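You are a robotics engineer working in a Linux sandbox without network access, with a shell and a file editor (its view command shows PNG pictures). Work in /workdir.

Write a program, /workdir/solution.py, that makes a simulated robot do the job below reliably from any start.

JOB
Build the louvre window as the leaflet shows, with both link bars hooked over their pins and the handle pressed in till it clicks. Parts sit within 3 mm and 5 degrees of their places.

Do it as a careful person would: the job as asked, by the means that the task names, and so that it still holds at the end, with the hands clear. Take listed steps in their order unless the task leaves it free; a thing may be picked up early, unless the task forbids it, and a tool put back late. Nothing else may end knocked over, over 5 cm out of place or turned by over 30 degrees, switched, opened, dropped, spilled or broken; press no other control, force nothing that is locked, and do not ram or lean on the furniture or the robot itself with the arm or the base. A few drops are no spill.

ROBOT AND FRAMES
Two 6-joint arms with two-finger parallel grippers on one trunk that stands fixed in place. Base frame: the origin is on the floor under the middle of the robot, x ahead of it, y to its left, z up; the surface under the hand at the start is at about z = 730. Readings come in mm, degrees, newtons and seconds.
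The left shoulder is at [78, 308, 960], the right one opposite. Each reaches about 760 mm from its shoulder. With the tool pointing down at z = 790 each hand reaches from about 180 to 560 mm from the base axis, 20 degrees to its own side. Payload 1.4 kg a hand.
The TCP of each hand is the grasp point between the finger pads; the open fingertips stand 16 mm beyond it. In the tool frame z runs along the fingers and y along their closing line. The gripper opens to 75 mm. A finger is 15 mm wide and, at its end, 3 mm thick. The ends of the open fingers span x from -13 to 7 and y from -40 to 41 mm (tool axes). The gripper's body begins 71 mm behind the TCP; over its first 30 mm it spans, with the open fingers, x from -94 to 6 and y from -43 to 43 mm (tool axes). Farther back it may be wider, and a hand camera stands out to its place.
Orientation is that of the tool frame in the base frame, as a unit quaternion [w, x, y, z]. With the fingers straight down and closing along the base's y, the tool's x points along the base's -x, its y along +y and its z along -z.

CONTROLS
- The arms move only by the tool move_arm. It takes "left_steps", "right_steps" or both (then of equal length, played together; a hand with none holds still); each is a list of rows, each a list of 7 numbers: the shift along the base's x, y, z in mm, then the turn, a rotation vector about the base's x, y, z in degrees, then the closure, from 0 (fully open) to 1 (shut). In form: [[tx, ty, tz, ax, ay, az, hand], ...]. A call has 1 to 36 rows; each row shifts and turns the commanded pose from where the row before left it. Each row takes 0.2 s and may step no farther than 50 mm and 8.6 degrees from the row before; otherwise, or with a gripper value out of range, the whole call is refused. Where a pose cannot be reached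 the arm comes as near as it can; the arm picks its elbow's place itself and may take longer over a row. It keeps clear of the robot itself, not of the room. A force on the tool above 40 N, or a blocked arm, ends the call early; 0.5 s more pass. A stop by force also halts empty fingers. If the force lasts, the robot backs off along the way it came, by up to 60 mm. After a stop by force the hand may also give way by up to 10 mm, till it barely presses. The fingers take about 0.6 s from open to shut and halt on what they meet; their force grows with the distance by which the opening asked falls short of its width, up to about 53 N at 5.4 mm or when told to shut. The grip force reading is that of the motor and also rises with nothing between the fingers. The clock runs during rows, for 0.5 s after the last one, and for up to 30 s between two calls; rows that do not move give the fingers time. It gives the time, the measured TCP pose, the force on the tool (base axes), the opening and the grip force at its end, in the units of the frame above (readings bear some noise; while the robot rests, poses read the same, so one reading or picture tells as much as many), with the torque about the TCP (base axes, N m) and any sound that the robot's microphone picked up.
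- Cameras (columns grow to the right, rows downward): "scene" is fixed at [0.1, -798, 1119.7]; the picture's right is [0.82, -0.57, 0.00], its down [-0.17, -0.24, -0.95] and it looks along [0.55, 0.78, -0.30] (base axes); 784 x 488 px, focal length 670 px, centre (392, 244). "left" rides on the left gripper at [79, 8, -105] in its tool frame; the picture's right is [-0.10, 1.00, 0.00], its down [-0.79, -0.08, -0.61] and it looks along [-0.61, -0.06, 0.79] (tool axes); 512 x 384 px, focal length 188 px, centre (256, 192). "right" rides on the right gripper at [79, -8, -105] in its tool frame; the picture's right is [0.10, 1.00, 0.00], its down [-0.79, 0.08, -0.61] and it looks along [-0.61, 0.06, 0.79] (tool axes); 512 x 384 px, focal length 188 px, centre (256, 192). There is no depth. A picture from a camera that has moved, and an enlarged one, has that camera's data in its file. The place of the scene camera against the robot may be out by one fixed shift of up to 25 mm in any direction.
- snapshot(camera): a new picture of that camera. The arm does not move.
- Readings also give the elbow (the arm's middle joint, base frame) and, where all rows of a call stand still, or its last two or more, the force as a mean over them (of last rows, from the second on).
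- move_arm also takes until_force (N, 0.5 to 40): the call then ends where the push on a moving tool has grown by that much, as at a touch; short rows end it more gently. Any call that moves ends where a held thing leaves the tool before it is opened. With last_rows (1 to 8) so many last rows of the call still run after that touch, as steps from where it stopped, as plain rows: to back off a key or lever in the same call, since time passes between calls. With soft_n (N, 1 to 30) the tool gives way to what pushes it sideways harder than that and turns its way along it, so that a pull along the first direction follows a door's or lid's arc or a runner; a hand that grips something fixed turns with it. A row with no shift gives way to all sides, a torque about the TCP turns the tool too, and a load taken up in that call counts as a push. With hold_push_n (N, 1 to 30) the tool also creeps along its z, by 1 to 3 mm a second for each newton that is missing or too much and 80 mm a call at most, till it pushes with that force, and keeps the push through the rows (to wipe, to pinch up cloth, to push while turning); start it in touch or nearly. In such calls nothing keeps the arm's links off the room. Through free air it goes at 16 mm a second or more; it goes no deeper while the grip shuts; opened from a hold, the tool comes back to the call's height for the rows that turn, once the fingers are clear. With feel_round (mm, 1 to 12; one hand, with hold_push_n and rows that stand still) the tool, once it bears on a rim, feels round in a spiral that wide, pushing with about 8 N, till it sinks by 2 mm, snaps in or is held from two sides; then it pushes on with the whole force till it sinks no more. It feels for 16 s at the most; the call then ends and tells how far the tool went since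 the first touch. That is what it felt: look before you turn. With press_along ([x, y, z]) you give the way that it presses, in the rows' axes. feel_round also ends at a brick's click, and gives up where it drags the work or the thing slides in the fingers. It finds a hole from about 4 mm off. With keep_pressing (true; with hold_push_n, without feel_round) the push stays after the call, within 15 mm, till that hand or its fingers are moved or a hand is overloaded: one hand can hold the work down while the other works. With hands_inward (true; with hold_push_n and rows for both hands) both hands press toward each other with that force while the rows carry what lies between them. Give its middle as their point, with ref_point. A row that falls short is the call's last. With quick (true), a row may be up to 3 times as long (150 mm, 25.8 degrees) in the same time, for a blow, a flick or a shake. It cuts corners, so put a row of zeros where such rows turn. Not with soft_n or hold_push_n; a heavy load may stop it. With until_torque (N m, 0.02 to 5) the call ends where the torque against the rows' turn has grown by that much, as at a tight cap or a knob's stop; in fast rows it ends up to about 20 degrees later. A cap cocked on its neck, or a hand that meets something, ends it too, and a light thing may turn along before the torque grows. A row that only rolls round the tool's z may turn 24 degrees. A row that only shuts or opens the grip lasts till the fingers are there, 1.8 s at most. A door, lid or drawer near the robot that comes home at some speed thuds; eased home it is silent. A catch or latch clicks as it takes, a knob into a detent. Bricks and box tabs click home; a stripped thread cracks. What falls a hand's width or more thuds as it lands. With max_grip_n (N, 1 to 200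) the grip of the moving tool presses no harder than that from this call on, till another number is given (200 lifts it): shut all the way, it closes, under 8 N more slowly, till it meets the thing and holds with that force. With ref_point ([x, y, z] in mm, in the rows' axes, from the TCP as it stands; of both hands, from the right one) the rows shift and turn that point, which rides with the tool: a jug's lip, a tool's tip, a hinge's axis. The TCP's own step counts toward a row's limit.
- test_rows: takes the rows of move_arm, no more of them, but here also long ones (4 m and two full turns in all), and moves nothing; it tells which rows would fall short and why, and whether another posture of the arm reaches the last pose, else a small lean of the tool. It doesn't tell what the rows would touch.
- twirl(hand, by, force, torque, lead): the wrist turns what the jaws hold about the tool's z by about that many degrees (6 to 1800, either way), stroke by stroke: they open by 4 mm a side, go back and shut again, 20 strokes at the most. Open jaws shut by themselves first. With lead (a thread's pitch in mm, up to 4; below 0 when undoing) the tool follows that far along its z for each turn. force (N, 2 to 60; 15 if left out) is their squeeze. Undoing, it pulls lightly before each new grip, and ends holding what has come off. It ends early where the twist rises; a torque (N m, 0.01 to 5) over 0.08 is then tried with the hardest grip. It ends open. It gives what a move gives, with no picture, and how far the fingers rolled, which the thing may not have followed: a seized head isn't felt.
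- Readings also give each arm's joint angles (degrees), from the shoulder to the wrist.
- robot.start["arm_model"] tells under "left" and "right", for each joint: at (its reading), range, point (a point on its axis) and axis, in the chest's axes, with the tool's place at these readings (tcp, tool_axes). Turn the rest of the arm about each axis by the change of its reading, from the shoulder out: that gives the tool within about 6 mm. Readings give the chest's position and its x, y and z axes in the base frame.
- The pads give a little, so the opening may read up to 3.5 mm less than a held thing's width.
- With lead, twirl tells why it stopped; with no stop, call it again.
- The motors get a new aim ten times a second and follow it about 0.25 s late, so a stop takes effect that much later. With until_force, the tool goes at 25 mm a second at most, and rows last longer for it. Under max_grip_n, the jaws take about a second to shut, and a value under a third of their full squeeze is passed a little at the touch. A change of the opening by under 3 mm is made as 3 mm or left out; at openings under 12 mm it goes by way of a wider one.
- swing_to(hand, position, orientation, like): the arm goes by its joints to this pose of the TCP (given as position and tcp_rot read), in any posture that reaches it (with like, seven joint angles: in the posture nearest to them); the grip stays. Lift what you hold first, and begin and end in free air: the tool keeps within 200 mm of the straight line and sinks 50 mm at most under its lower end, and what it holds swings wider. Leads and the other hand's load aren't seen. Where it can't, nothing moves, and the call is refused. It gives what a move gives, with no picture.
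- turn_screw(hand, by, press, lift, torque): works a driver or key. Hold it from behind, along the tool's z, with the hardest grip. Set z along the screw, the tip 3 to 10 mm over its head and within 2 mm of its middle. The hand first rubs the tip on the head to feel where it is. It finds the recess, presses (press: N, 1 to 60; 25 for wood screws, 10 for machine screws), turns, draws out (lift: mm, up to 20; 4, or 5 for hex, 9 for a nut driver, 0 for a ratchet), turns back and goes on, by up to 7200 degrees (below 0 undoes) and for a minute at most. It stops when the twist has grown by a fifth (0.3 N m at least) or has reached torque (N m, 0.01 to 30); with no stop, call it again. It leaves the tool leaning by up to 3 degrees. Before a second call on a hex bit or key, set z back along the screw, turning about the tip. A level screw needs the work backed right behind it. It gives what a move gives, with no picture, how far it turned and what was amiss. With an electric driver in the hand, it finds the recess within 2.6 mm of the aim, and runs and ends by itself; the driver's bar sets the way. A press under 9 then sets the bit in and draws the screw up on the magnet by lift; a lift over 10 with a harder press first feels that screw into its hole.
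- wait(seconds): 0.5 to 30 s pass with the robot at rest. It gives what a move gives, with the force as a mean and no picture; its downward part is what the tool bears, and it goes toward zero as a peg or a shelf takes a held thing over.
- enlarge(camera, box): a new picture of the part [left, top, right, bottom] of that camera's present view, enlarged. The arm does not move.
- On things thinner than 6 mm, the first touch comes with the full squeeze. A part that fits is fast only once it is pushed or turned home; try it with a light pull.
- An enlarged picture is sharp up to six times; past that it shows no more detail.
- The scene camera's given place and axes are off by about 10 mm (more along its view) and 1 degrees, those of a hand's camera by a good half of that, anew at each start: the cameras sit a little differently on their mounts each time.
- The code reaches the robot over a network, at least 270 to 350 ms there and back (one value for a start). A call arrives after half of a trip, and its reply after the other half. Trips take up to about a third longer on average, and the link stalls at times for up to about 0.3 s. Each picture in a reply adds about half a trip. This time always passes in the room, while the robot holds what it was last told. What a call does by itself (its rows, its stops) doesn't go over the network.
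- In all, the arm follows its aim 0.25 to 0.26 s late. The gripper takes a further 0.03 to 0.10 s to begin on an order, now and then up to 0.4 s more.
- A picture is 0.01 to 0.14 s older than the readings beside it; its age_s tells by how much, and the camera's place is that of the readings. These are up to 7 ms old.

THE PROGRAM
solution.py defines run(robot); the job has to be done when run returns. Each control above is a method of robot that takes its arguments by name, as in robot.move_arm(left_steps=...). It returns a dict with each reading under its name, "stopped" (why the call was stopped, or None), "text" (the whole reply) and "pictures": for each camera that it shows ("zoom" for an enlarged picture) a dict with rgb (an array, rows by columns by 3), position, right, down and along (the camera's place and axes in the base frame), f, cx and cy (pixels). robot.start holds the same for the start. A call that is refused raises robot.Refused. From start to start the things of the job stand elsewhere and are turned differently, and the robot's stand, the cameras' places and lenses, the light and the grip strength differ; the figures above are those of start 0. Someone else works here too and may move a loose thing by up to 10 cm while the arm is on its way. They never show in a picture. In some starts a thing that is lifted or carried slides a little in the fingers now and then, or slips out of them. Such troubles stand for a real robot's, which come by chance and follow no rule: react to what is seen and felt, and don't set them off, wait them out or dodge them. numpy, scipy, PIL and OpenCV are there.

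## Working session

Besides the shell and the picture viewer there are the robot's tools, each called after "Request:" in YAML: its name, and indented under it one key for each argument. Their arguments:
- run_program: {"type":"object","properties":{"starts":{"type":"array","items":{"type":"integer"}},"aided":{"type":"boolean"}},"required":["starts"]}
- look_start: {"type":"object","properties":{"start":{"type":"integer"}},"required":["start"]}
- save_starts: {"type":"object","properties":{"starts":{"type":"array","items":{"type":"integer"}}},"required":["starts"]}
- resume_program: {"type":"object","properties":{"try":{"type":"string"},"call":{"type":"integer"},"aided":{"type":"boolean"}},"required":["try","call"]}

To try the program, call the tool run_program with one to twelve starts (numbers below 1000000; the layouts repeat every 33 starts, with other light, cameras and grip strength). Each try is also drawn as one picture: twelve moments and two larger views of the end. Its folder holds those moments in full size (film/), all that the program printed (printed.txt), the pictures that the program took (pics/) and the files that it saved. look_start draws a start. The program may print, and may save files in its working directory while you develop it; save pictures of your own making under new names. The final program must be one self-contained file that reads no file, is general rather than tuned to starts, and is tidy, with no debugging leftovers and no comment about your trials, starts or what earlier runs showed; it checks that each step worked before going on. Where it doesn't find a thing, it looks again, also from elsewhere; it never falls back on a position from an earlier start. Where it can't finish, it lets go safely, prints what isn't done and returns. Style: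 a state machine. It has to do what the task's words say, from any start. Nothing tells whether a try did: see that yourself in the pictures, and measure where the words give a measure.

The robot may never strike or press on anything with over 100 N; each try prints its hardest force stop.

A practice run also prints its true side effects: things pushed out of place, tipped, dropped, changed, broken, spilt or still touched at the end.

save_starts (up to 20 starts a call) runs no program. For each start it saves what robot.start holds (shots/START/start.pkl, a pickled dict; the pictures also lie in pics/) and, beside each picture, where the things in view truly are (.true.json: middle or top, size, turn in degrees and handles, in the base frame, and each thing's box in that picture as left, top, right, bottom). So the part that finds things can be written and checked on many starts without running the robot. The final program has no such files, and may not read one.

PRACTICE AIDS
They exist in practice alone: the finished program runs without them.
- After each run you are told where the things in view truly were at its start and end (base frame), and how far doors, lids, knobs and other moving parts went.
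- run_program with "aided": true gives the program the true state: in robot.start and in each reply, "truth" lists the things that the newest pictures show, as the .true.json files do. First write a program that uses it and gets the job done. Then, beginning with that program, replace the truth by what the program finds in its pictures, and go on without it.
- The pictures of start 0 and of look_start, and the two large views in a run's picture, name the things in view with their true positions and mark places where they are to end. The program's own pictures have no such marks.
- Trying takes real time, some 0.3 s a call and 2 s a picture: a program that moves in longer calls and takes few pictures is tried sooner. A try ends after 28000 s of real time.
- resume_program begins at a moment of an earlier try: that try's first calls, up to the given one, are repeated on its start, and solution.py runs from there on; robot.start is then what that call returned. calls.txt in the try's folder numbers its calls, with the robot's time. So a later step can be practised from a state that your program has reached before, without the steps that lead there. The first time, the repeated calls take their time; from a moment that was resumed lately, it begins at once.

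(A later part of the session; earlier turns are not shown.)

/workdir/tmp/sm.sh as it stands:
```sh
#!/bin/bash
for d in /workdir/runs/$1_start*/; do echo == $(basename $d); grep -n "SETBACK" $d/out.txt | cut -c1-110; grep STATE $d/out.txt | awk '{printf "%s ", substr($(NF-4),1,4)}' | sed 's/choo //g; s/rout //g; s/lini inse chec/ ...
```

Request:
run_program:
  starts: [1030,1031,1032,1035,1037,1040,1041,1042]
  aided: true

```text
start 1030: the program ran to its end; ended at 324 s after 140 calls; force stops 0; side effects: lv bar1 is still touched; picture: runs/034_start1030/film.png
truly, at the start (base frame, mm): louvre frame middle [393.0, 46.0, 761.0], turned -98.0 degrees; glass slat middle [462.0, 350.0, 786.0], turned 0.0 degrees; glass slat middle [462.0, 295.0, 786.0], turned 0.0 degrees; glass slat middle [462.0, 240.0, 786.0], turned 0.0 degrees; slat clip middle [283.0, -157.0, 738.0], turned -109.0 degrees; slat clip middle [550.0, -467.0, 738.0], turned 154.0 degrees; slat clip middle [293.0, -329.0, 738.0], turned -8.0 degrees; slat clip middle [422.0, -378.0, 738.0], turned 134.0 degrees; slat clip middle [430.0, -418.0, 738.0], turned -46.0 degrees; slat clip middle [262.0, -274.0, 738.0], turned -23.0 degrees; link bar middle [462.0, -297.0, 748.0], turned -90.0 degrees; link bar middle [462.0, -337.0, 748.0], turned -90.0 degrees; louvre handle middle [554.0, -207.0, 776.0], turned 90.0 degrees; green plug middle [280.0, 679.0, 738.0], turned 0.0 degrees; blue mailer left inner wall middle [357.0, -495.0, 731.0], turned to 0.0 degrees (shut 90.0, open 0.0); blue mailer left wall top middle [357.0, -526.0, 731.0], turned to 0.0 degrees (shut 90.0, open 0.0)
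truly, at the end (base frame, mm): louvre frame middle [393.0, 46.0, 761.0], turned -98.0 degrees; glass slat middle [462.0, 350.0, 786.0], turned 0.0 degrees; glass slat middle [462.0, 295.0, 786.0], turned 0.0 degrees; glass slat middle [462.0, 240.0, 786.0], turned 0.0 degrees; slat clip middle [283.0, -157.0, 738.0], turned -109.0 degrees; slat clip middle [550.0, -467.0, 738.0], turned 154.0 degrees; slat clip middle [293.0, -329.0, 738.0], turned -8.0 degrees; slat clip middle [422.0, -378.0, 738.0], turned 134.0 degrees; slat clip middle [430.0, -418.0, 738.0], turned -46.0 degrees; slat clip middle [262.0, -274.0, 738.0], turned -23.0 degrees; link bar middle [548.0, -247.0, 743.0], turned -139.0 degrees; link bar middle [409.0, 160.0, 833.0], turned 82.0 degrees; louvre handle middle [553.0, -205.0, 776.0], turned 89.0 degrees; louvre leaflet middle [709.0, 72.0, 863.0], turned -96.0 degrees
truly, parts that move: blue mailer left inner wall turns from 90 (shut) to 0 (open) degrees: 0 at the start, 0 to 0 on the way, 0 at the end; blue mailer left wall top turns from 90 (shut) to 0 (open) degrees: 0 at the start, 0 to 0 on the way, 0 at the end; blue mailer left front ear turns from 90 (shut) to 0 (open) degrees: -0 at the start, -0 to -0 on the way, -0 at the end; blue mailer left back ear turns from 90 (shut) to 0 (open) degrees: 0 at the start, 0 to 0 on the way, 0 at the end; blue mailer left outer wall turns from 90 (shut) to 0 (open) degrees: -0 at the start, -0 to -0 on the way, -0 at the end; blue mailer left lid wing turns from 90 (shut) to 0 (open) degrees: 0 at the start, 0 to 0 on the way, 0 at the end

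start 1031: the program ran to its end; ended at 355 s after 106 calls; force stops 0; side effects: none; picture: runs/034_start1031/film.png
truly, at the start (base frame, mm): louvre frame middle [398.0, -60.0, 761.0], turned -88.0 degrees; glass slat middle [412.0, 250.0, 786.0], turned 0.0 degrees; glass slat middle [412.0, 195.0, 786.0], turned 0.0 degrees; glass slat middle [412.0, 140.0, 786.0], turned 0.0 degrees; slat clip middle [517.0, -376.0, 741.0], turned 76.0 degrees; slat clip middle [350.0, -511.0, 738.0], turned 82.0 degrees; slat clip middle [495.0, -482.0, 738.0], turned 60.0 degrees; slat clip middle [432.0, -488.0, 738.0], turned -170.0 degrees; slat clip middle [501.0, -245.0, 740.0], turned 91.0 degrees; slat clip middle [238.0, -383.0, 738.0], turned -147.0 degrees; link bar middle [412.0, -397.0, 748.0], turned -90.0 degrees; link bar middle [412.0, -437.0, 748.0], turned -90.0 degrees; louvre handle middle [504.0, -307.0, 776.0], turned 90.0 degrees; blue mailer left inner wall middle [307.0, -595.0, 731.0], turned to 0.0 degrees (shut 90.0, open 0.0); blue mailer left wall top middle [307.0, -626.0, 731.0], turned to 0.0 degrees (shut 90.0, open 0.0); blue mailer left outer wall middle [307.0, -656.0, 731.0], turned to -0.0 degrees (shut 90.0, open 0.0)
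truly, at the end (base frame, mm): louvre frame middle [398.0, -60.0, 761.0], turned -88.0 degrees; glass slat middle [412.0, 250.0, 786.0], turned 0.0 degrees; glass slat middle [412.0, 195.0, 786.0], turned 0.0 degrees; glass slat middle [412.0, 140.0, 786.0], turned 0.0 degrees; slat clip middle [517.0, -376.0, 741.0], turned 76.0 degrees; slat clip middle [350.0, -511.0, 738.0], turned 82.0 degrees; slat clip middle [495.0, -482.0, 738.0], turned 60.0 degrees; slat clip middle [432.0, -488.0, 738.0], turned -170.0 degrees; slat clip middle [501.0, -245.0, 740.0], turned 91.0 degrees; slat clip middle [238.0, -383.0, 738.0], turned -147.0 degrees; link bar middle [412.0, -397.0, 748.0], turned -90.0 degrees; link bar middle [502.0, -197.0, 777.0], turned -112.0 degrees; louvre handle middle [503.0, -308.0, 776.0], turned 95.0 degrees; blue mailer left inner wall middle [307.0, -595.0, 731.0], turned to 0.0 degrees (shut 90.0, open 0.0); blue mailer left wall top middle [307.0, -626.0, 731.0], turned to 0.0 degrees (shut 90.0, open 0.0); blue mailer left outer wall middle [307.0, -656.0, 731.0], turned to -0.0 degrees (shut 90.0, open 0.0)
truly, parts that move: blue mailer left inner wall turns from 90 (shut) to 0 (open) degrees: 0 at the start, 0 to 0 on the way, 0 at the end; blue mailer left wall top turns from 90 (shut) to 0 (open) degrees: 0 at the start, 0 to 0 on the way, 0 at the end; blue mailer left outer wall turns from 90 (shut) to 0 (open) degrees: -0 at the start, -0 to -0 on the way, -0 at the end; blue mailer left lid wing turns from 90 (shut) to 0 (open) degrees: 0 at the start, 0 to 0 on the way, 0 at the end; blue mailer left back ear turns from 90 (shut) to 0 (open) degrees: 0 at the start, 0 to 0 on the way, 0 at the end

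start 1032: the program ran to its end; ended at 162 s after 67 calls; force stops 0; side effects: lv bar0 is still touched; picture: runs/034_start1032/film.png
truly, at the start (base frame, mm): louvre frame middle [372.0, 47.0, 761.0], turned -86.0 degrees; glass slat middle [412.0, 350.0, 786.0], turned 0.0 degrees; glass slat middle [412.0, 295.0, 786.0], turned 0.0 degrees; glass slat middle [412.0, 240.0, 786.0], turned 0.0 degrees; slat clip middle [352.0, -217.0, 744.0], turned 1.0 degrees; slat clip middle [277.0, -182.0, 738.0], turned 15.0 degrees; slat clip middle [511.0, -244.0, 781.0], turned -9.0 degrees; slat clip middle [527.0, -437.0, 738.0], turned 166.0 degrees; slat clip middle [611.0, -256.0, 738.0], turned -87.0 degrees; slat clip middle [473.0, -182.0, 744.0], turned 170.0 degrees; link bar middle [412.0, -297.0, 748.0], turned -90.0 degrees; link bar middle [412.0, -337.0, 748.0], turned -90.0 degrees; louvre handle middle [504.0, -207.0, 776.0], turned 90.0 degrees; blue mailer left inner wall middle [307.0, -495.0, 731.0], turned to 0.0 degrees (shut 90.0, open 0.0); blue mailer left wall top middle [307.0, -526.0, 731.0], turned to 0.0 degrees (shut 90.0, open 0.0); blue mailer left front ear middle [224.0, -563.0, 731.0], turned to -0.0 degrees (shut 90.0, open 0.0)
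truly, at the end (base frame, mm): louvre frame middle [372.0, 47.0, 761.0], turned -86.0 degrees; glass slat middle [412.0, 350.0, 786.0], turned 0.0 degrees; glass slat middle [412.0, 295.0, 786.0], turned 0.0 degrees; glass slat middle [412.0, 240.0, 786.0], turned 0.0 degrees; slat clip middle [352.0, -217.0, 744.0], turned 1.0 degrees; slat clip middle [277.0, -182.0, 738.0], turned 15.0 degrees; slat clip middle [511.0, -244.0, 781.0], turned -9.0 degrees; slat clip middle [527.0, -437.0, 738.0], turned 166.0 degrees; slat clip middle [611.0, -256.0, 738.0], turned -87.0 degrees; slat clip middle [473.0, -182.0, 744.0], turned 170.0 degrees; link bar middle [380.0, -68.0, 833.0], turned -86.0 degrees; link bar middle [412.0, -337.0, 748.0], turned -90.0 degrees; louvre handle middle [504.0, -207.0, 776.0], turned 90.0 degrees; louvre leaflet middle [663.0, 10.0, 863.0], turned -93.0 degrees; blue mailer left inner wall middle [307.0, -495.0, 731.0], turned to 0.0 degrees (shut 90.0, open 0.0)
truly, parts that move: blue mailer left inner wall turns from 90 (shut) to 0 (open) degrees: 0 at the start, 0 to 0 on the way, 0 at the end; blue mailer left wall top turns from 90 (shut) to 0 (open) degrees: 0 at the start, 0 to 0 on the way, 0 at the end; blue mailer left front ear turns from 90 (shut) to 0 (open) degrees: -0 at the start, -0 to -0 on the way, -0 at the end; blue mailer left outer wall turns from 90 (shut) to 0 (open) degrees: -0 at the start, -0 to -0 on the way, -0 at the end; blue mailer left lid wing turns from 90 (shut) to 0 (open) degrees: 0 at the start, 0 to 0 on the way, 0 at the end; blue mailer left back ear turns from 90 (shut) to 0 (open) degrees: 0 at the start, 0 to 0 on the way, 0 at the end

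start 1035: the program ran to its end; ended at 170 s after 69 calls; force stops 0; side effects: lv bar1 is still touched; picture: runs/034_start1035/film.png
truly, at the start (base frame, mm): louvre frame middle [415.0, 84.0, 761.0], turned -91.0 degrees; glass slat middle [462.0, 400.0, 786.0], turned 0.0 degrees; glass slat middle [462.0, 345.0, 786.0], turned 0.0 degrees; glass slat middle [462.0, 290.0, 786.0], turned 0.0 degrees; slat clip middle [415.0, -77.0, 770.0], turned -3.0 degrees; slat clip middle [377.0, -358.0, 738.0], turned 24.0 degrees; slat clip middle [505.0, -379.0, 738.0], turned 41.0 degrees; slat clip middle [277.0, -228.0, 738.0], turned 106.0 degrees; slat clip middle [315.0, -135.0, 740.0], turned 143.0 degrees; slat clip middle [675.0, -245.0, 738.0], turned 125.0 degrees; link bar middle [462.0, -247.0, 748.0], turned -90.0 degrees; link bar middle [462.0, -287.0, 748.0], turned -90.0 degrees; louvre handle middle [554.0, -157.0, 776.0], turned 90.0 degrees; blue mailer left front ear middle [275.0, -513.0, 731.0], turned to -0.0 degrees (shut 90.0, open 0.0); blue mailer left wall top middle [357.0, -475.0, 731.0], turned to 0.0 degrees (shut 90.0, open 0.0); blue mailer left outer wall middle [357.0, -506.0, 731.0], turned to -0.0 degrees (shut 90.0, open 0.0)
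truly, at the end (base frame, mm): louvre frame middle [415.0, 84.0, 761.0], turned -91.0 degrees; glass slat middle [462.0, 400.0, 786.0], turned 0.0 degrees; glass slat middle [462.0, 345.0, 786.0], turned 0.0 degrees; glass slat middle [462.0, 290.0, 786.0], turned 0.0 degrees; slat clip middle [415.0, -77.0, 770.0], turned -3.0 degrees; slat clip middle [377.0, -358.0, 738.0], turned 24.0 degrees; slat clip middle [505.0, -379.0, 738.0], turned 41.0 degrees; slat clip middle [277.0, -228.0, 738.0], turned 106.0 degrees; slat clip middle [315.0, -135.0, 740.0], turned 143.0 degrees; slat clip middle [675.0, -245.0, 738.0], turned 125.0 degrees; link bar middle [462.0, -247.0, 748.0], turned -90.0 degrees; link bar middle [413.0, -31.0, 833.0], turned -91.0 degrees; louvre handle middle [554.0, -157.0, 776.0], turned 90.0 degrees; louvre leaflet middle [706.0, 39.0, 863.0], turned -88.0 degrees; blue mailer left inner wall middle [357.0, -445.0, 731.0], turned to 0.0 degrees (shut 90.0, open 0.0)
truly, parts that move: blue mailer left front ear turns from 90 (shut) to 0 (open) degrees: -0 at the start, -0 to -0 on the way, -0 at the end; blue mailer left wall top turns from 90 (shut) to 0 (open) degrees: 0 at the start, 0 to 0 on the way, 0 at the end; blue mailer left outer wall turns from 90 (shut) to 0 (open) degrees: -0 at the start, -0 to -0 on the way, -0 at the end; blue mailer left inner wall turns from 90 (shut) to 0 (open) degrees: 0 at the start, 0 to 0 on the way, 0 at the end; blue mailer left back ear turns from 90 (shut) to 0 (open) degrees: 0 at the start, 0 to 0 on the way, 0 at the end

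start 1037: the program ran to its end; ended at 243 s after 100 calls; force stops 0; side effects: none; picture: runs/034_start1037/film.png
truly, at the start (base frame, mm): louvre frame middle [433.0, 38.0, 761.0], turned -91.0 degrees; glass slat middle [462.0, 350.0, 786.0], turned 0.0 degrees; glass slat middle [462.0, 295.0, 786.0], turned 0.0 degrees; glass slat middle [462.0, 240.0, 786.0], turned 0.0 degrees; slat clip middle [330.0, -189.0, 739.0], turned 24.0 degrees; slat clip middle [576.0, -433.0, 738.0], turned -161.0 degrees; slat clip middle [276.0, -196.0, 738.0], turned -136.0 degrees; slat clip middle [542.0, -268.0, 741.0], turned 90.0 degrees; slat clip middle [468.0, -202.0, 781.0], turned -19.0 degrees; slat clip middle [459.0, -380.0, 738.0], turned -85.0 degrees; link bar middle [462.0, -297.0, 748.0], turned -90.0 degrees; link bar middle [462.0, -337.0, 748.0], turned -90.0 degrees; louvre handle middle [554.0, -207.0, 776.0], turned 90.0 degrees; blue mailer left inner wall middle [357.0, -495.0, 731.0], turned to 0.0 degrees (shut 90.0, open 0.0); blue mailer left wall top middle [357.0, -526.0, 731.0], turned to 0.0 degrees (shut 90.0, open 0.0); louvre leaflet middle [717.0, 36.0, 863.0], turned -90.0 degrees
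truly, at the end (base frame, mm): louvre frame middle [433.0, 38.0, 761.0], turned -91.0 degrees; glass slat middle [462.0, 350.0, 786.0], turned 0.0 degrees; glass slat middle [462.0, 295.0, 786.0], turned 0.0 degrees; glass slat middle [462.0, 240.0, 786.0], turned 0.0 degrees; slat clip middle [330.0, -189.0, 739.0], turned 24.0 degrees; slat clip middle [576.0, -433.0, 738.0], turned -161.0 degrees; slat clip middle [276.0, -196.0, 738.0], turned -136.0 degrees; slat clip middle [542.0, -268.0, 741.0], turned 90.0 degrees; slat clip middle [468.0, -202.0, 781.0], turned -19.0 degrees; slat clip middle [459.0, -380.0, 738.0], turned -85.0 degrees; link bar middle [462.0, -297.0, 748.0], turned -90.0 degrees; link bar middle [462.0, -337.0, 748.0], turned -90.0 degrees; louvre handle middle [386.0, -100.0, 815.0], turned 51.0 degrees; blue mailer left inner wall middle [357.0, -495.0, 731.0], turned to 0.0 degrees (shut 90.0, open 0.0); blue mailer left wall top middle [357.0, -526.0, 731.0], turned to 0.0 degrees (shut 90.0, open 0.0); blue mailer left front ear middle [274.0, -563.0, 731.0], turned to -0.0 degrees (shut 90.0, open 0.0)
truly, parts that move: blue mailer left inner wall turns from 90 (shut) to 0 (open) degrees: 0 at the start, 0 to 0 on the way, 0 at the end; blue mailer left wall top turns from 90 (shut) to 0 (open) degrees: 0 at the start, 0 to 0 on the way, 0 at the end; blue mailer left front ear turns from 90 (shut) to 0 (open) degrees: -0 at the start, -0 to -0 on the way, -0 at the end; blue mailer left back ear turns from 90 (shut) to 0 (open) degrees: 0 at the start, 0 to 0 on the way, 0 at the end; blue mailer left lid wing turns from 90 (shut) to 0 (open) degrees: 0 at the start, 0 to 0 on the way, 0 at the end; blue mailer left outer wall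 turns from 90 (shut) to 0 (open) degrees: -0 at the start, -0 to -0 on the way, -0 at the end

start 1040: the program ran to its end; ended at 254 s after 85 calls; force stops 0; side effects: none; picture: runs/034_start1040/film.png
truly, at the start (base frame, mm): louvre frame middle [341.0, -70.0, 761.0], turned -92.0 degrees; glass slat middle [412.0, 250.0, 786.0], turned 0.0 degrees; glass slat middle [412.0, 195.0, 786.0], turned 0.0 degrees; glass slat middle [412.0, 140.0, 786.0], turned 0.0 degrees; slat clip middle [349.0, -476.0, 738.0], turned -95.0 degrees; slat clip middle [569.0, -473.0, 738.0], turned -57.0 degrees; slat clip middle [285.0, -356.0, 738.0], turned -177.0 degrees; slat clip middle [526.0, -370.0, 741.0], turned -111.0 degrees; slat clip middle [462.0, -292.0, 781.0], turned 142.0 degrees; slat clip middle [239.0, -291.0, 738.0], turned -172.0 degrees; link bar middle [412.0, -397.0, 748.0], turned -90.0 degrees; link bar middle [412.0, -437.0, 748.0], turned -90.0 degrees; louvre handle middle [504.0, -307.0, 776.0], turned 90.0 degrees; blue mailer left inner wall middle [307.0, -595.0, 731.0], turned to 0.0 degrees (shut 90.0, open 0.0); green plug middle [230.0, 579.0, 738.0], turned 0.0 degrees; blue mailer left wall top middle [307.0, -626.0, 731.0], turned to 0.0 degrees (shut 90.0, open 0.0)
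truly, at the end (base frame, mm): louvre frame middle [341.0, -70.0, 761.0], turned -92.0 degrees; glass slat middle [412.0, 250.0, 786.0], turned 0.0 degrees; glass slat middle [412.0, 195.0, 786.0], turned 0.0 degrees; glass slat middle [446.0, 129.0, 766.0], turned -4.0 degrees; slat clip middle [349.0, -476.0, 738.0], turned -95.0 degrees; slat clip middle [569.0, -473.0, 738.0], turned -57.0 degrees; slat clip middle [285.0, -356.0, 738.0], turned -177.0 degrees; slat clip middle [526.0, -370.0, 741.0], turned -111.0 degrees; slat clip middle [462.0, -292.0, 781.0], turned 142.0 degrees; slat clip middle [239.0, -291.0, 738.0], turned -172.0 degrees; link bar middle [412.0, -397.0, 748.0], turned -90.0 degrees; link bar middle [412.0, -437.0, 748.0], turned -90.0 degrees; louvre handle middle [504.0, -307.0, 776.0], turned 90.0 degrees; blue mailer left inner wall middle [307.0, -595.0, 731.0], turned to 0.0 degrees (shut 90.0, open 0.0); blue mailer left wall top middle [307.0, -626.0, 731.0], turned to 0.0 degrees (shut 90.0, open 0.0); blue mailer left outer wall middle [307.0, -656.0, 731.0], turned to -0.0 degrees (shut 90.0, open 0.0)
truly, parts that move: blue mailer left inner wall turns from 90 (shut) to 0 (open) degrees: 0 at the start, 0 to 0 on the way, 0 at the end; blue mailer left wall top turns from 90 (shut) to 0 (open) degrees: 0 at the start, 0 to 0 on the way, 0 at the end; blue mailer left back ear turns from 90 (shut) to 0 (open) degrees: 0 at the start, 0 to 0 on the way, 0 at the end; blue mailer left outer wall turns from 90 (shut) to 0 (open) degrees: -0 at the start, -0 to -0 on the way, -0 at the end; blue mailer left front ear turns from 90 (shut) to 0 (open) degrees: -0 at the start, -0 to -0 on the way, -0 at the end

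start 1041: the program ran to its end; ended at 271 s after 89 calls; force stops 0; side effects: lv slat0 is still touched; picture: runs/034_start1041/film.png
truly, at the start (base frame, mm): louvre frame middle [419.0, -27.0, 761.0], turned -91.0 degrees; glass slat middle [462.0, 300.0, 786.0], turned 0.0 degrees; glass slat middle [462.0, 245.0, 786.0], turned 0.0 degrees; glass slat middle [462.0, 190.0, 786.0], turned 0.0 degrees; slat clip middle [278.0, -247.0, 738.0], turned 24.0 degrees; slat clip middle [403.0, -257.0, 744.0], turned -91.0 degrees; slat clip middle [440.0, -327.0, 746.0], turned 169.0 degrees; slat clip middle [285.0, -362.0, 738.0], turned 91.0 degrees; slat clip middle [469.0, -473.0, 738.0], turned 116.0 degrees; slat clip middle [609.0, -258.0, 740.0], turned -110.0 degrees; link bar middle [462.0, -348.0, 748.0], turned -90.0 degrees; link bar middle [462.0, -387.0, 748.0], turned -90.0 degrees; louvre handle middle [554.0, -257.0, 776.0], turned 90.0 degrees; green plug middle [280.0, 629.0, 738.0], turned 0.0 degrees; blue mailer left inner wall middle [357.0, -545.0, 731.0], turned to 0.0 degrees (shut 90.0, open 0.0); blue mailer left wall top middle [357.0, -576.0, 731.0], turned to 0.0 degrees (shut 90.0, open 0.0)
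truly, at the end (base frame, mm): louvre frame middle [419.0, -27.0, 761.0], turned -91.0 degrees; glass slat middle [418.0, -29.0, 879.0], turned -91.0 degrees; glass slat middle [462.0, 245.0, 786.0], turned 0.0 degrees; glass slat middle [462.0, 190.0, 786.0], turned 0.0 degrees; slat clip middle [278.0, -247.0, 738.0], turned 24.0 degrees; slat clip middle [403.0, -257.0, 744.0], turned -91.0 degrees; slat clip middle [440.0, -327.0, 746.0], turned 169.0 degrees; slat clip middle [285.0, -362.0, 738.0], turned 91.0 degrees; slat clip middle [469.0, -473.0, 738.0], turned 116.0 degrees; slat clip middle [609.0, -258.0, 740.0], turned -110.0 degrees; link bar middle [462.0, -348.0, 748.0], turned -90.0 degrees; link bar middle [462.0, -387.0, 748.0], turned -90.0 degrees; louvre handle middle [554.0, -257.0, 776.0], turned 90.0 degrees; louvre leaflet middle [705.0, 34.0, 863.0], turned -86.0 degrees
truly, parts that move: blue mailer left inner wall turns from 90 (shut) to 0 (open) degrees: 0 at the start, 0 to 0 on the way, 0 at the end; blue mailer left wall top turns from 90 (shut) to 0 (open) degrees: 0 at the start, 0 to 0 on the way, 0 at the end; blue mailer left outer wall turns from 90 (shut) to 0 (open) degrees: -0 at the start, -0 to -0 on the way, -0 at the end; blue mailer left lid wing turns from 90 (shut) to 0 (open) degrees: 0 at the start, 0 to 0 on the way, 0 at the end; blue mailer left back ear turns from 90 (shut) to 0 (open) degrees: 0 at the start, 0 to 0 on the way, 0 at the end

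start 1042: the program ran to its end; ended at 351 s after 105 calls; force stops 0; side effects: none; picture: runs/034_start1042/film.png
truly, at the start (base frame, mm): louvre frame middle [343.0, 47.0, 761.0], turned -90.0 degrees; glass slat middle [412.0, 350.0, 786.0], turned 0.0 degrees; glass slat middle [412.0, 295.0, 786.0], turned 0.0 degrees; glass slat middle [412.0, 240.0, 786.0], turned 0.0 degrees; slat clip middle [383.0, -393.0, 738.0], turned 19.0 degrees; slat clip middle [672.0, -212.0, 738.0], turned 79.0 degrees; slat clip middle [360.0, -268.0, 748.0], turned -120.0 degrees; slat clip middle [266.0, -207.0, 739.0], turned -91.0 degrees; slat clip middle [344.0, -393.0, 738.0], turned -160.0 degrees; slat clip middle [238.0, -293.0, 738.0], turned -9.0 degrees; link bar middle [412.0, -297.0, 748.0], turned -90.0 degrees; link bar middle [412.0, -337.0, 748.0], turned -90.0 degrees; louvre handle middle [504.0, -207.0, 776.0], turned 90.0 degrees; green plug middle [230.0, 679.0, 738.0], turned 0.0 degrees; blue mailer left inner wall middle [307.0, -495.0, 731.0], turned to 0.0 degrees (shut 90.0, open 0.0)
truly, at the end (base frame, mm): louvre frame middle [343.0, 47.0, 761.0], turned -90.0 degrees; glass slat middle [412.0, 350.0, 786.0], turned 0.0 degrees; glass slat middle [286.0, 61.0, 757.0], turned -68.0 degrees; glass slat middle [412.0, 240.0, 786.0], turned 0.0 degrees; slat clip middle [383.0, -393.0, 738.0], turned 19.0 degrees; slat clip middle [672.0, -212.0, 738.0], turned 79.0 degrees; slat clip middle [360.0, -268.0, 748.0], turned -120.0 degrees; slat clip middle [266.0, -207.0, 739.0], turned -91.0 degrees; slat clip middle [344.0, -393.0, 738.0], turned -160.0 degrees; slat clip middle [238.0, -293.0, 738.0], turned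 -9.0 degrees; link bar middle [412.0, -297.0, 748.0], turned -90.0 degrees; link bar middle [412.0, -337.0, 748.0], turned -90.0 degrees; louvre handle middle [504.0, -207.0, 776.0], turned 90.0 degrees; blue mailer left inner wall middle [307.0, -495.0, 731.0], turned to 0.0 degrees (shut 90.0, open 0.0); blue mailer left wall top middle [307.0, -526.0, 731.0], turned to 0.0 degrees (shut 90.0, open 0.0); blue mailer left outer wall middle [307.0, -556.0, 731.0], turned to -0.0 degrees (shut 90.0, open 0.0)
truly, parts that move: blue mailer left inner wall turns from 90 (shut) to 0 (open) degrees: 0 at the start, 0 to 0 on the way, 0 at the end; blue mailer left wall top turns from 90 (shut) to 0 (open) degrees: 0 at the start, 0 to 0 on the way, 0 at the end; blue mailer left front ear turns from 90 (shut) to 0 (open) degrees: -0 at the start, -0 to -0 on the way, -0 at the end; blue mailer left back ear turns from 90 (shut) to 0 (open) degrees: 0 at the start, 0 to 0 on the way, 0 at the end; blue mailer left lid wing turns from 90 (shut) to 0 (open) degrees: 0 at the start, 0 to 0 on the way, 0 at the end; blue mailer left outer wall turns from 90 (shut) to 0 (open) degrees: -0 at the start, -0 to -0 on the way, -0 at the end
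```

```bash
cd /workdir; tmp/sm.sh 034 2>&1 | cut -c1-300; for s in 1030 1031; do echo "#### $s"; awk '/DROP at/{p=1} p' runs/034_start$s/out.txt | grep -v " move " | cut -c1-170 | head -90; done
```

```text
== 034_start1030
86:[ 455] SETBACK the part has slipped out
208:[ 848] SETBACK the link bar does not keep still
cali surv pick lini reco sear sear sear sear pick lini reco exam pass lini inse 
Not done: a link bar
== 034_start1031
94:[ 506] SETBACK the part has slipped out
177:[ 742] SETBACK the fingers did not close on the part as they should
216:[ 868] SETBACK the link bar is not where it was
cali surv pick lini reco sear sear sear sear sear pick reco sear sear pick reco sear givi park 
Not done: a link bar
== 034_start1032
86:[ 471] SETBACK the part has slipped out
cali surv pick lini reco sear pick lini inse 
Not done: a link bar
== 034_start1035
86:[ 453] SETBACK the part has slipped out
cali surv pick lini reco sear pick lini inse 
Not done: a link bar
== 034_start1037
87:[ 449] SETBACK the part has slipped out
104:[ 490] SETBACK the handle is not where it was
cali surv pick lini reco sear pick reco sear pick pass OK noti park 
[ 682]    move right 12 to [ 300.3 -387.
== 034_start1040
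93:[ 463] SETBACK the part has slipped out
147:[ 620] SETBACK the left hand finds no place to look from
165:[ 661] SETBACK the right hand finds no place to look from
cali surv pick lini reco sear sear sear sear sear reco sear sear reco sear givi park 
Not done: a slat
== 034_start1041
86:[ 464] SETBACK the part has slipped out
128:[ 638] SETBACK the fingers did not close on the part as they should
cali surv pick lini reco sear sear pick reco sear pick lini inse 
Not done: a slat
== 034_start1042
85:[ 469] SETBACK the part has slipped out
cali surv pick lini reco sear sear sear sear sear sear sear sear sear sear givi park 
Not done: a slat
#### 1030
[ 449] DROP at [ 546.6 -211.9  892.1]
While lining up: the part has slipped out
[ 455] SETBACK the part has slipped out
[ 455] STATE recovering call 44 step 11
[ 455] STATE searching call 44 step 11
[ 479] standing gleaming [(array([ 463.7, -341.7,  736.8,   -0. ,    0. ,    0.1]), 0.42)]
[ 480] stray [ 463.7 -340.6  750.4] 0.42 0.66 944 [-0.  0.  1.]
[ 480] FIT 3 strays
[ 488] stray [549.2  -3.  748.5] 0.73 0.85 506 [ 0.1  0.2 -1. ]
[ 488] stray [524.9  31.4 766. ] 0.63 0.45 603 [-0.2  0.   1. ]
[ 488] FIT 4 strays
[ 488] STATE choosing call 50 step 11
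[ 488] picks []
[ 489] drags []
[ 489] STATE searching call 50 step 11
[ 521] standing gleaming [(array([ 464.9, -341.9,  733.9,    0. ,    0. ,    0.5]), 0.21), (array([ 461.9, -337.4,  735. ,    0. ,   -0. ,    1.2]), 0.15)]
[ 523] stray [ 466.7 -343.4  744.5] 0.21 0.72 411 [0. 0. 1.]
[ 523] stray [ 463.7 -338.9  747.8] 0.15 0.41 652 [-0. -0.  1.]
[ 523] FIT 5 strays
[ 523] STATE choosing call 56 step 11
[ 523] picks []
[ 524] drags []
[ 524] STATE searching call 56 step 11
[ 550] standing gleaming []
[ 550] FIT 6 strays
[ 586] stray [215.9  19.3 753.8] 0.76 0.36 285 [ 0.2  0.7 -0.7]
[ 586] stray [254.1  18.  772.1] 0.64 0.34 160 [ 0.4  0.6 -0.7]
[ 586] stray [369.4 -47.9 747.3] 0.62 0.51 238 [ 0.   0.9 -0.4]
[ 587] FIT 7 strays
[ 587] STATE choosing call 62 step 11
[ 588] picks []
[ 592] drags []
[ 592] STATE searching call 62 step 11
[ 627] standing gleaming [(array([ 427.7, -341. ,  737.3,    0. ,   -0. ,   -0.1]), 0.74)]
[ 628] stray [ 427.  -341.   748.4] 0.74 0.51 714 [-0. -0.  1.]
[ 628] FIT 8 strays
[ 641] stray [ 765.7 -483.4  765.7] 0.57 0.28 347 [-0.3  0.9  0.1]
[ 641] FIT 9 strays
[ 641] STATE choosing call 68 step 11
[ 642] picks [('right', array([ 427., -341.,  748.]), 113, 75)]
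[ 642] STATE picking call 68 step 11
[ 657] FIT 10 part [59.] 0.59 156 [ 0.   0.1  1.4 -0.1  0.   0.1] | err [-35.   -3.9   1.8]
[ 664] closed right short -0.9 width 3.5 4 [ 1.9  0.8 -0.3  0.4 -0.1  0.2]
[ 666] STATE routing call 74 step 11
[ 666] routing right 78.05410881757146
[ 666] STATE lining_up call 74 step 11
[ 684] FIT 11 frame right 0.84 1149 [-2.4 -1.  -4.1 -0.3 -0.1  0.3] 
[ 689] FIT 12 frame left 0.82 972 [ 0.2  0.1 -0.4 -0.   0.1 -0.1] 
[ 691] FIT 13 part [56.] 0.56 441 [-4.1  1.4 -1.6 -0.3 -0.4  1.4] | in frame [-115.7   -8.7  116.9] true [-115.7   33.2  116. ] tilt 1 yaw 1.0
[ 692] FIT 14 gauge 0.54 433 [-4.4  1.6 -1.5 -0.5 -0.5  1.6] | in frame [-115.9   -9.1  117. ] true [-115.7   33.2  116. ] tilt 1 yaw 1.0
[ 696] FIT 15 frame right 0.83 1055 [ 0.1  0.1 -0.1  0.  -0.1 -0. ] 
[ 701] FIT 16 frame left 0.79 1251 [ 4.5  0.1  4.9  0.2  0.2 -0.3] 
[ 705] FIT 17 part [53.] 0.53 426 [-5.6  0.6 -2.  -0.3  0.2  0.9] | in frame [-114.7  -10.1  116.6] true [-115.7   33.2  116. ] tilt 1 yaw 1.0
[ 705] FIT 18 gauge 0.54 430 [-5.5  1.8 -1.5 -0.8 -0.2  1.5] | in frame [-115.9  -10.2  117.2] true [-115.7   33.2  116. ] tilt 1 yaw 1.0
[ 724] FIT 19 frame right 0.79 986 [-2.1  0.7  0.1 -0.  -0.   0.3] 
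[ 731] FIT 20 frame left 0.77 1127 [ 4.1 -0.1  5.   0.2  0.2 -0.3] 
[ 735] FIT 21 part [53.] 0.53 424 [ 0.   0.4 -0.2 -0.1 -0.4  0.3] | in frame [-116.6   -2.2  103.2] true [-114.9   41.4  102. ] tilt 1 yaw -1.0
[ 735] FIT 22 gauge 0.52 414 [ 0.6  0.2 -0.1 -0.  -0.4  0.2] | in frame [-116.5   -1.6  103.2] true [-114.9   41.4  102. ] tilt 1 yaw -1.0
[ 740] FIT 23 frame right 0.80 1020 [ 0.4 -0.2  0.  -0.1  0.1  0.1] 
[ 746] FIT 24 frame left 0.78 1144 [ 7.1 -1.4  4.6  0.2  0.2 -0.4] 
[ 751] FIT 25 part [57.] 0.57 448 [10.5 -1.  -0.1 -0.3 -0.5  0.4] | in frame [-116.6    8.6  103.2] true [-114.9   41.4  102. ] tilt 1 yaw -1.0
[ 751] FIT 26 gauge 0.57 445 [10.9 -0.5  0.2 -0.5 -0.5  0.7] | in frame [-117.1    8.9  103.4] true [-114.9   41.4  102. ] tilt 1 yaw -1.0
[ 751] change [ 9.   0.5 -0.7  8.9  3.4  1. ] now [ 9.  -0.2 23.7  9.   3.5 25.2]
[ 775] FIT 27 frame right 0.82 1130 [ 0.1  0.2  0.1  0.   0.1 -0. ] 
[ 781] FIT 28 frame left 0.79 1201 [ 7.7 -1.2  5.3  0.3  0.3 -0.4] 
[ 785] FIT 29 part [56.] 0.56 443 [ 0.6  0.1 -0.  -0.   0.   0.1] | in frame [-116.2    1.1  105.3] true [-112.6   32.6  104. ] tilt 1 yaw -2.0
[ 786] FIT 30 gauge 0.56 440 [0.8 0.1 0.2 0.1 0.  0. ] | in frame [-116.2    1.3  105.5] true [-112.6   32.6  104. ] tilt 1 yaw -2.0
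[ 791] FIT 31 frame right 0.82 1117 [-0.2  0.  -0.1  0.  -0.   0. ] 
[ 798] FIT 32 frame left 0.80 1218 [ 6.  -1.5  4.9  0.2  0.1 -0.4] 
[ 803] FIT 33 part [62.] 0.62 486 [ 7.5 -2.7 -0.6  0.3  0.3 -1. ] | in frame [-114.4    8.3  104.8] true [-112.8   33.6  104. ] tilt 1 yaw -2.0
[ 803] FIT 34 gauge 0.61 478 [ 8.1 -2.7 -0.7  0.5  0.4 -1. ] | in frame [-114.5    8.9  104.7] true [-112.8   33.6  104. ] tilt 1 yaw -2.0
[ 803] change [ 8.2  0.3  0.1  8.2 -2.8 -1.5] now [ 8.8  0.9 26.2  8.8 -2.2 25.2]
[ 825] FIT 35 frame right 0.78 1123 [ 0.1 -0.3  0.4  0.  -0.   0. ] 
[ 830] FIT 36 frame left 0.82 1159 [ 6.7 -1.5  5.2  0.3  0.2 -0.4] 
[ 834] FIT 37 part [62.] 0.62 482 [-0.4  0.1 -0.2 -0.1 -0.2  0. ] | in frame [-115.7   -1.7  100. ] true [-114.4   23.3   99. ] tilt 1 yaw -1.0
[ 834] FIT 38 gauge 0.62 482 [-0.1 -0.1 -0.4 -0.  -0.  -0. ] | in frame [-115.5   -1.4   99.8] true [-114.4   23.3   99. ] tilt 1 yaw -1.0
[ 838] FIT 39 frame right 0.79 1126 [-0.1 -0.3 -0.2 -0.   0.   0.1] 
[ 843] FIT 40 frame left 0.80 1136 [ 7.8 -0.3  4.7  0.3  0.4 -0.4] 
[ 847] FIT 41 part [86.] 0.86 676 [23.2 -3.6 -0.8  0.2  0.2 -0.5] | in frame [-115.3   22.3   99.3] true [-114.4   23.3   99. ] tilt 1 yaw -1.0
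[ 847] FIT 42 gauge 0.87 680 [23.1 -3.7 -0.5  0.1  0.2 -0.6] | in frame [-115.3   22.2   99.5] true [-114.4   23.3   99. ] tilt 1 yaw -1.0
[ 848] change [23.5  0.2  0.1 23.5 -1.4 -0.5] now [22.1  0.4 20.9 22.1 -0.5 20.1]
While lining up: the link bar does not keep still
[ 848] SETBACK the link bar does not keep still
[ 848] STATE recovering call 119 step 11
[ 848] STATE examining call 119 step 11
[ 858] FIT 43 part [89.] 0.89 573 [-3.9  0.1 -3.  -0.8  0.1 -0.4] | err [ 0.8 -1.9  2.3]
[ 858] slide 0.8852597842564255 [ 4.8 -0.  -0.8  0.  -0.1 -0. ]
[ 858] STATE routing call 121 step 11
[ 858] routing right inf
[ 858] STATE passing call 121 step 11
#### 1031
[ 501] DROP at [ 538.9 -187.1  923.4]
[ 506]    HEARD 48 heard: thud
While lining up: the part has slipped out
[ 506] SETBACK the part has slipped out
[ 506] STATE recovering call 48 step 11
[ 507] STATE searching call 48 step 11
[ 527] standing gleaming [(array([ 415.7, -393. ,  734.5,   -0. ,    0. ,   -1.4]), 0.35)]
[ 529] stray [ 414.8 -394.1  745.3] 0.35 0.91 401 [ 0. -0.  1.]
[ 529] FIT 3 strays
[ 529] STATE choosing call 54 step 11
[ 529] picks []
[ 529] drags []
[ 529] STATE searching call 54 step 11
[ 561] standing gleaming [(array([ 414.7, -396.6,  735.6,   -0. ,   -0. ,   -0.2]), 0.72)]
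[ 564] stray [ 413.6 -396.6  748.9] 0.72 0.76 1390 [ 0. -0.  1.]
[ 564] FIT 4 strays
[ 587] stray [ 470.1 -295.1  789.3] 0.61 0.34 289 [-0.4  0.8  0.4]
[ 587] stray [ 426.8 -359.   738.3] 0.58 0.46 503 [-0.   0.5  0.9]
[ 587] FIT 5 strays
[ 587] STATE choosing call 60 step 11
[ 587] picks []
[ 587] drags []
[ 587] STATE searching call 60 step 11
[ 619] standing gleaming []
[ 619] FIT 6 strays
[ 635] stray [245.3 -51.4 762. ] 0.68 0.44 309 [ 0.  -0.1 -1. ]
[ 635] stray [265.8 -57.1 753.2] 0.59 0.30 196 [-0.1  0.3 -1. ]
[ 635] stray [ 456.9 -209.8  760. ] 0.53 0.28 218 [-0.1  0.3 -1. ]
[ 635] FIT 7 strays
[ 635] STATE choosing call 66 step 11
[ 635] picks []
[ 635] drags []
[ 635] STATE searching call 66 step 11
[ 670] standing gleaming [(array([ 415.6, -394.8,  736.8,   -0. ,   -0. ,   -0.3]), 0.96)]
[ 673] stray [ 415.  -395.   749.2] 0.96 0.83 1001 [ 0. -0.  1.]
[ 673] FIT 8 strays
[ 673] STATE choosing call 72 step 11
[ 673] picks []
[ 673] drags []
[ 673] STATE searching call 72 step 11
[ 695] standing gleaming []
[ 695] FIT 9 strays
[ 707] stray [559.  -42.6 753.1] 0.80 0.43 393 [-0.1 -0.2  1. ]
[ 707] stray [581.5  21.  751.7] 0.77 0.61 863 [ 0.1 -0.2  1. ]
[ 707] stray [535.3 -45.7 749.1] 0.71 0.53 114 [-0.  0.  1.]
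[ 707] FIT 10 strays
[ 707] STATE choosing call 78 step 11
[ 709] picks [('left', array([581.,  21., 752.]), 24, 34), ('right', array([581.,  21., 752.]), 43, 34)]
[ 709] STATE picking call 78 step 11
[ 731] FIT 11 part [90.] 0.90 372 [ 1.9 -0.6  0.  -0.   0.7 -0.9] | err [ 81.4 217.3 -25.3]
[ 739] closed left short 1.7 width 0.0 4 [-2.4 -0.4 -0.8  0.1  0.4  0.2]
While picking: the fingers did not close on the part as they should
[ 742] SETBACK the fingers did not close on the part as they should
[ 742] STATE recovering call 85 step 11
[ 742] STATE choosing call 85 step 11
[ 744] picks [('left', array([583.,  20., 752.]), 24, 340), ('right', array([583.,  20., 752.]), 56, 340)]
[ 744] STATE searching call 85 step 11
[ 770] standing gleaming []
[ 770] FIT 12 strays
[ 781] stray [584.7  33.8 746.3] 0.75 0.47 814 [-0.   0.3  1. ]
[ 781] stray [556.3   9.4 763.8] 0.63 0.29 364 [0.3 0.4 0.9]
[ 781] stray [530.8 -54.2 747.2] 0.59 0.47 657 [-0.  -0.2  1. ]
[ 781] FIT 13 strays
[ 781] STATE choosing call 91 step 11
[ 787] picks [('left', array([585.,  34., 746.]), 23, 152), ('right', array([585.,  34., 746.]), 63, 152)]
[ 787] STATE searching call 91 step 11
[ 827] standing gleaming []
[ 827] FIT 14 strays
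[ 838] stray [554.6 -87.9 761.9] 0.73 0.42 340 [ 0.2  0.2 -1. ]
[ 838] stray [533.4 -53.7 740.6] 0.70 0.62 602 [-0.   0.3  0.9]
[ 838] stray [582.6 -27.1 746.8] 0.73 0.57 909 [-0.   0.4  0.9]
[ 838] FIT 15 strays
[ 838] STATE choosing call 97 step 11
[ 843] picks [('left', array([583., -27., 747.]), 56, 52), ('right', array([583., -27., 747.]), 77, 52)]
[ 843] STATE picking call 97 step 11
[ 868] FIT 16 part [38.] 0.38 152 [-2.1 -1.8  0.9 -0.1  0.1 -0.3] | err [ 78.5 168.1 -29.3]
While picking: the link bar is not where it was
[ 868] SETBACK the link bar is not where it was
[ 868] STATE recovering call 99 step 11
[ 868] STATE choosing call 99 step 11
[ 874] picks [('left', array([583., -27., 747.]), 64, 340), ('right', array([583., -27., 747.]), 82, 340)]
[ 874] STATE searching call 99 step 11
[ 905] standing gleaming []
[ 905] FIT 17 strays
[ 916] stray [583.6 -41.9 750.5] 0.69 0.54 975 [-0.1  0.2  1. ]
[ 916] stray [534.6 -53.1 743.9] 0.62 0.43 204 [-0.  -0.2  1. ]
[ 916] stray [ 494.7 -205.   761.5] 0.62 0.32 376 [ 0.1 -0.   1. ]
[ 916] FIT 18 strays
[ 916] STATE giving_up call 105 step 11
[ 916] STATE parking call 105 step 11
```

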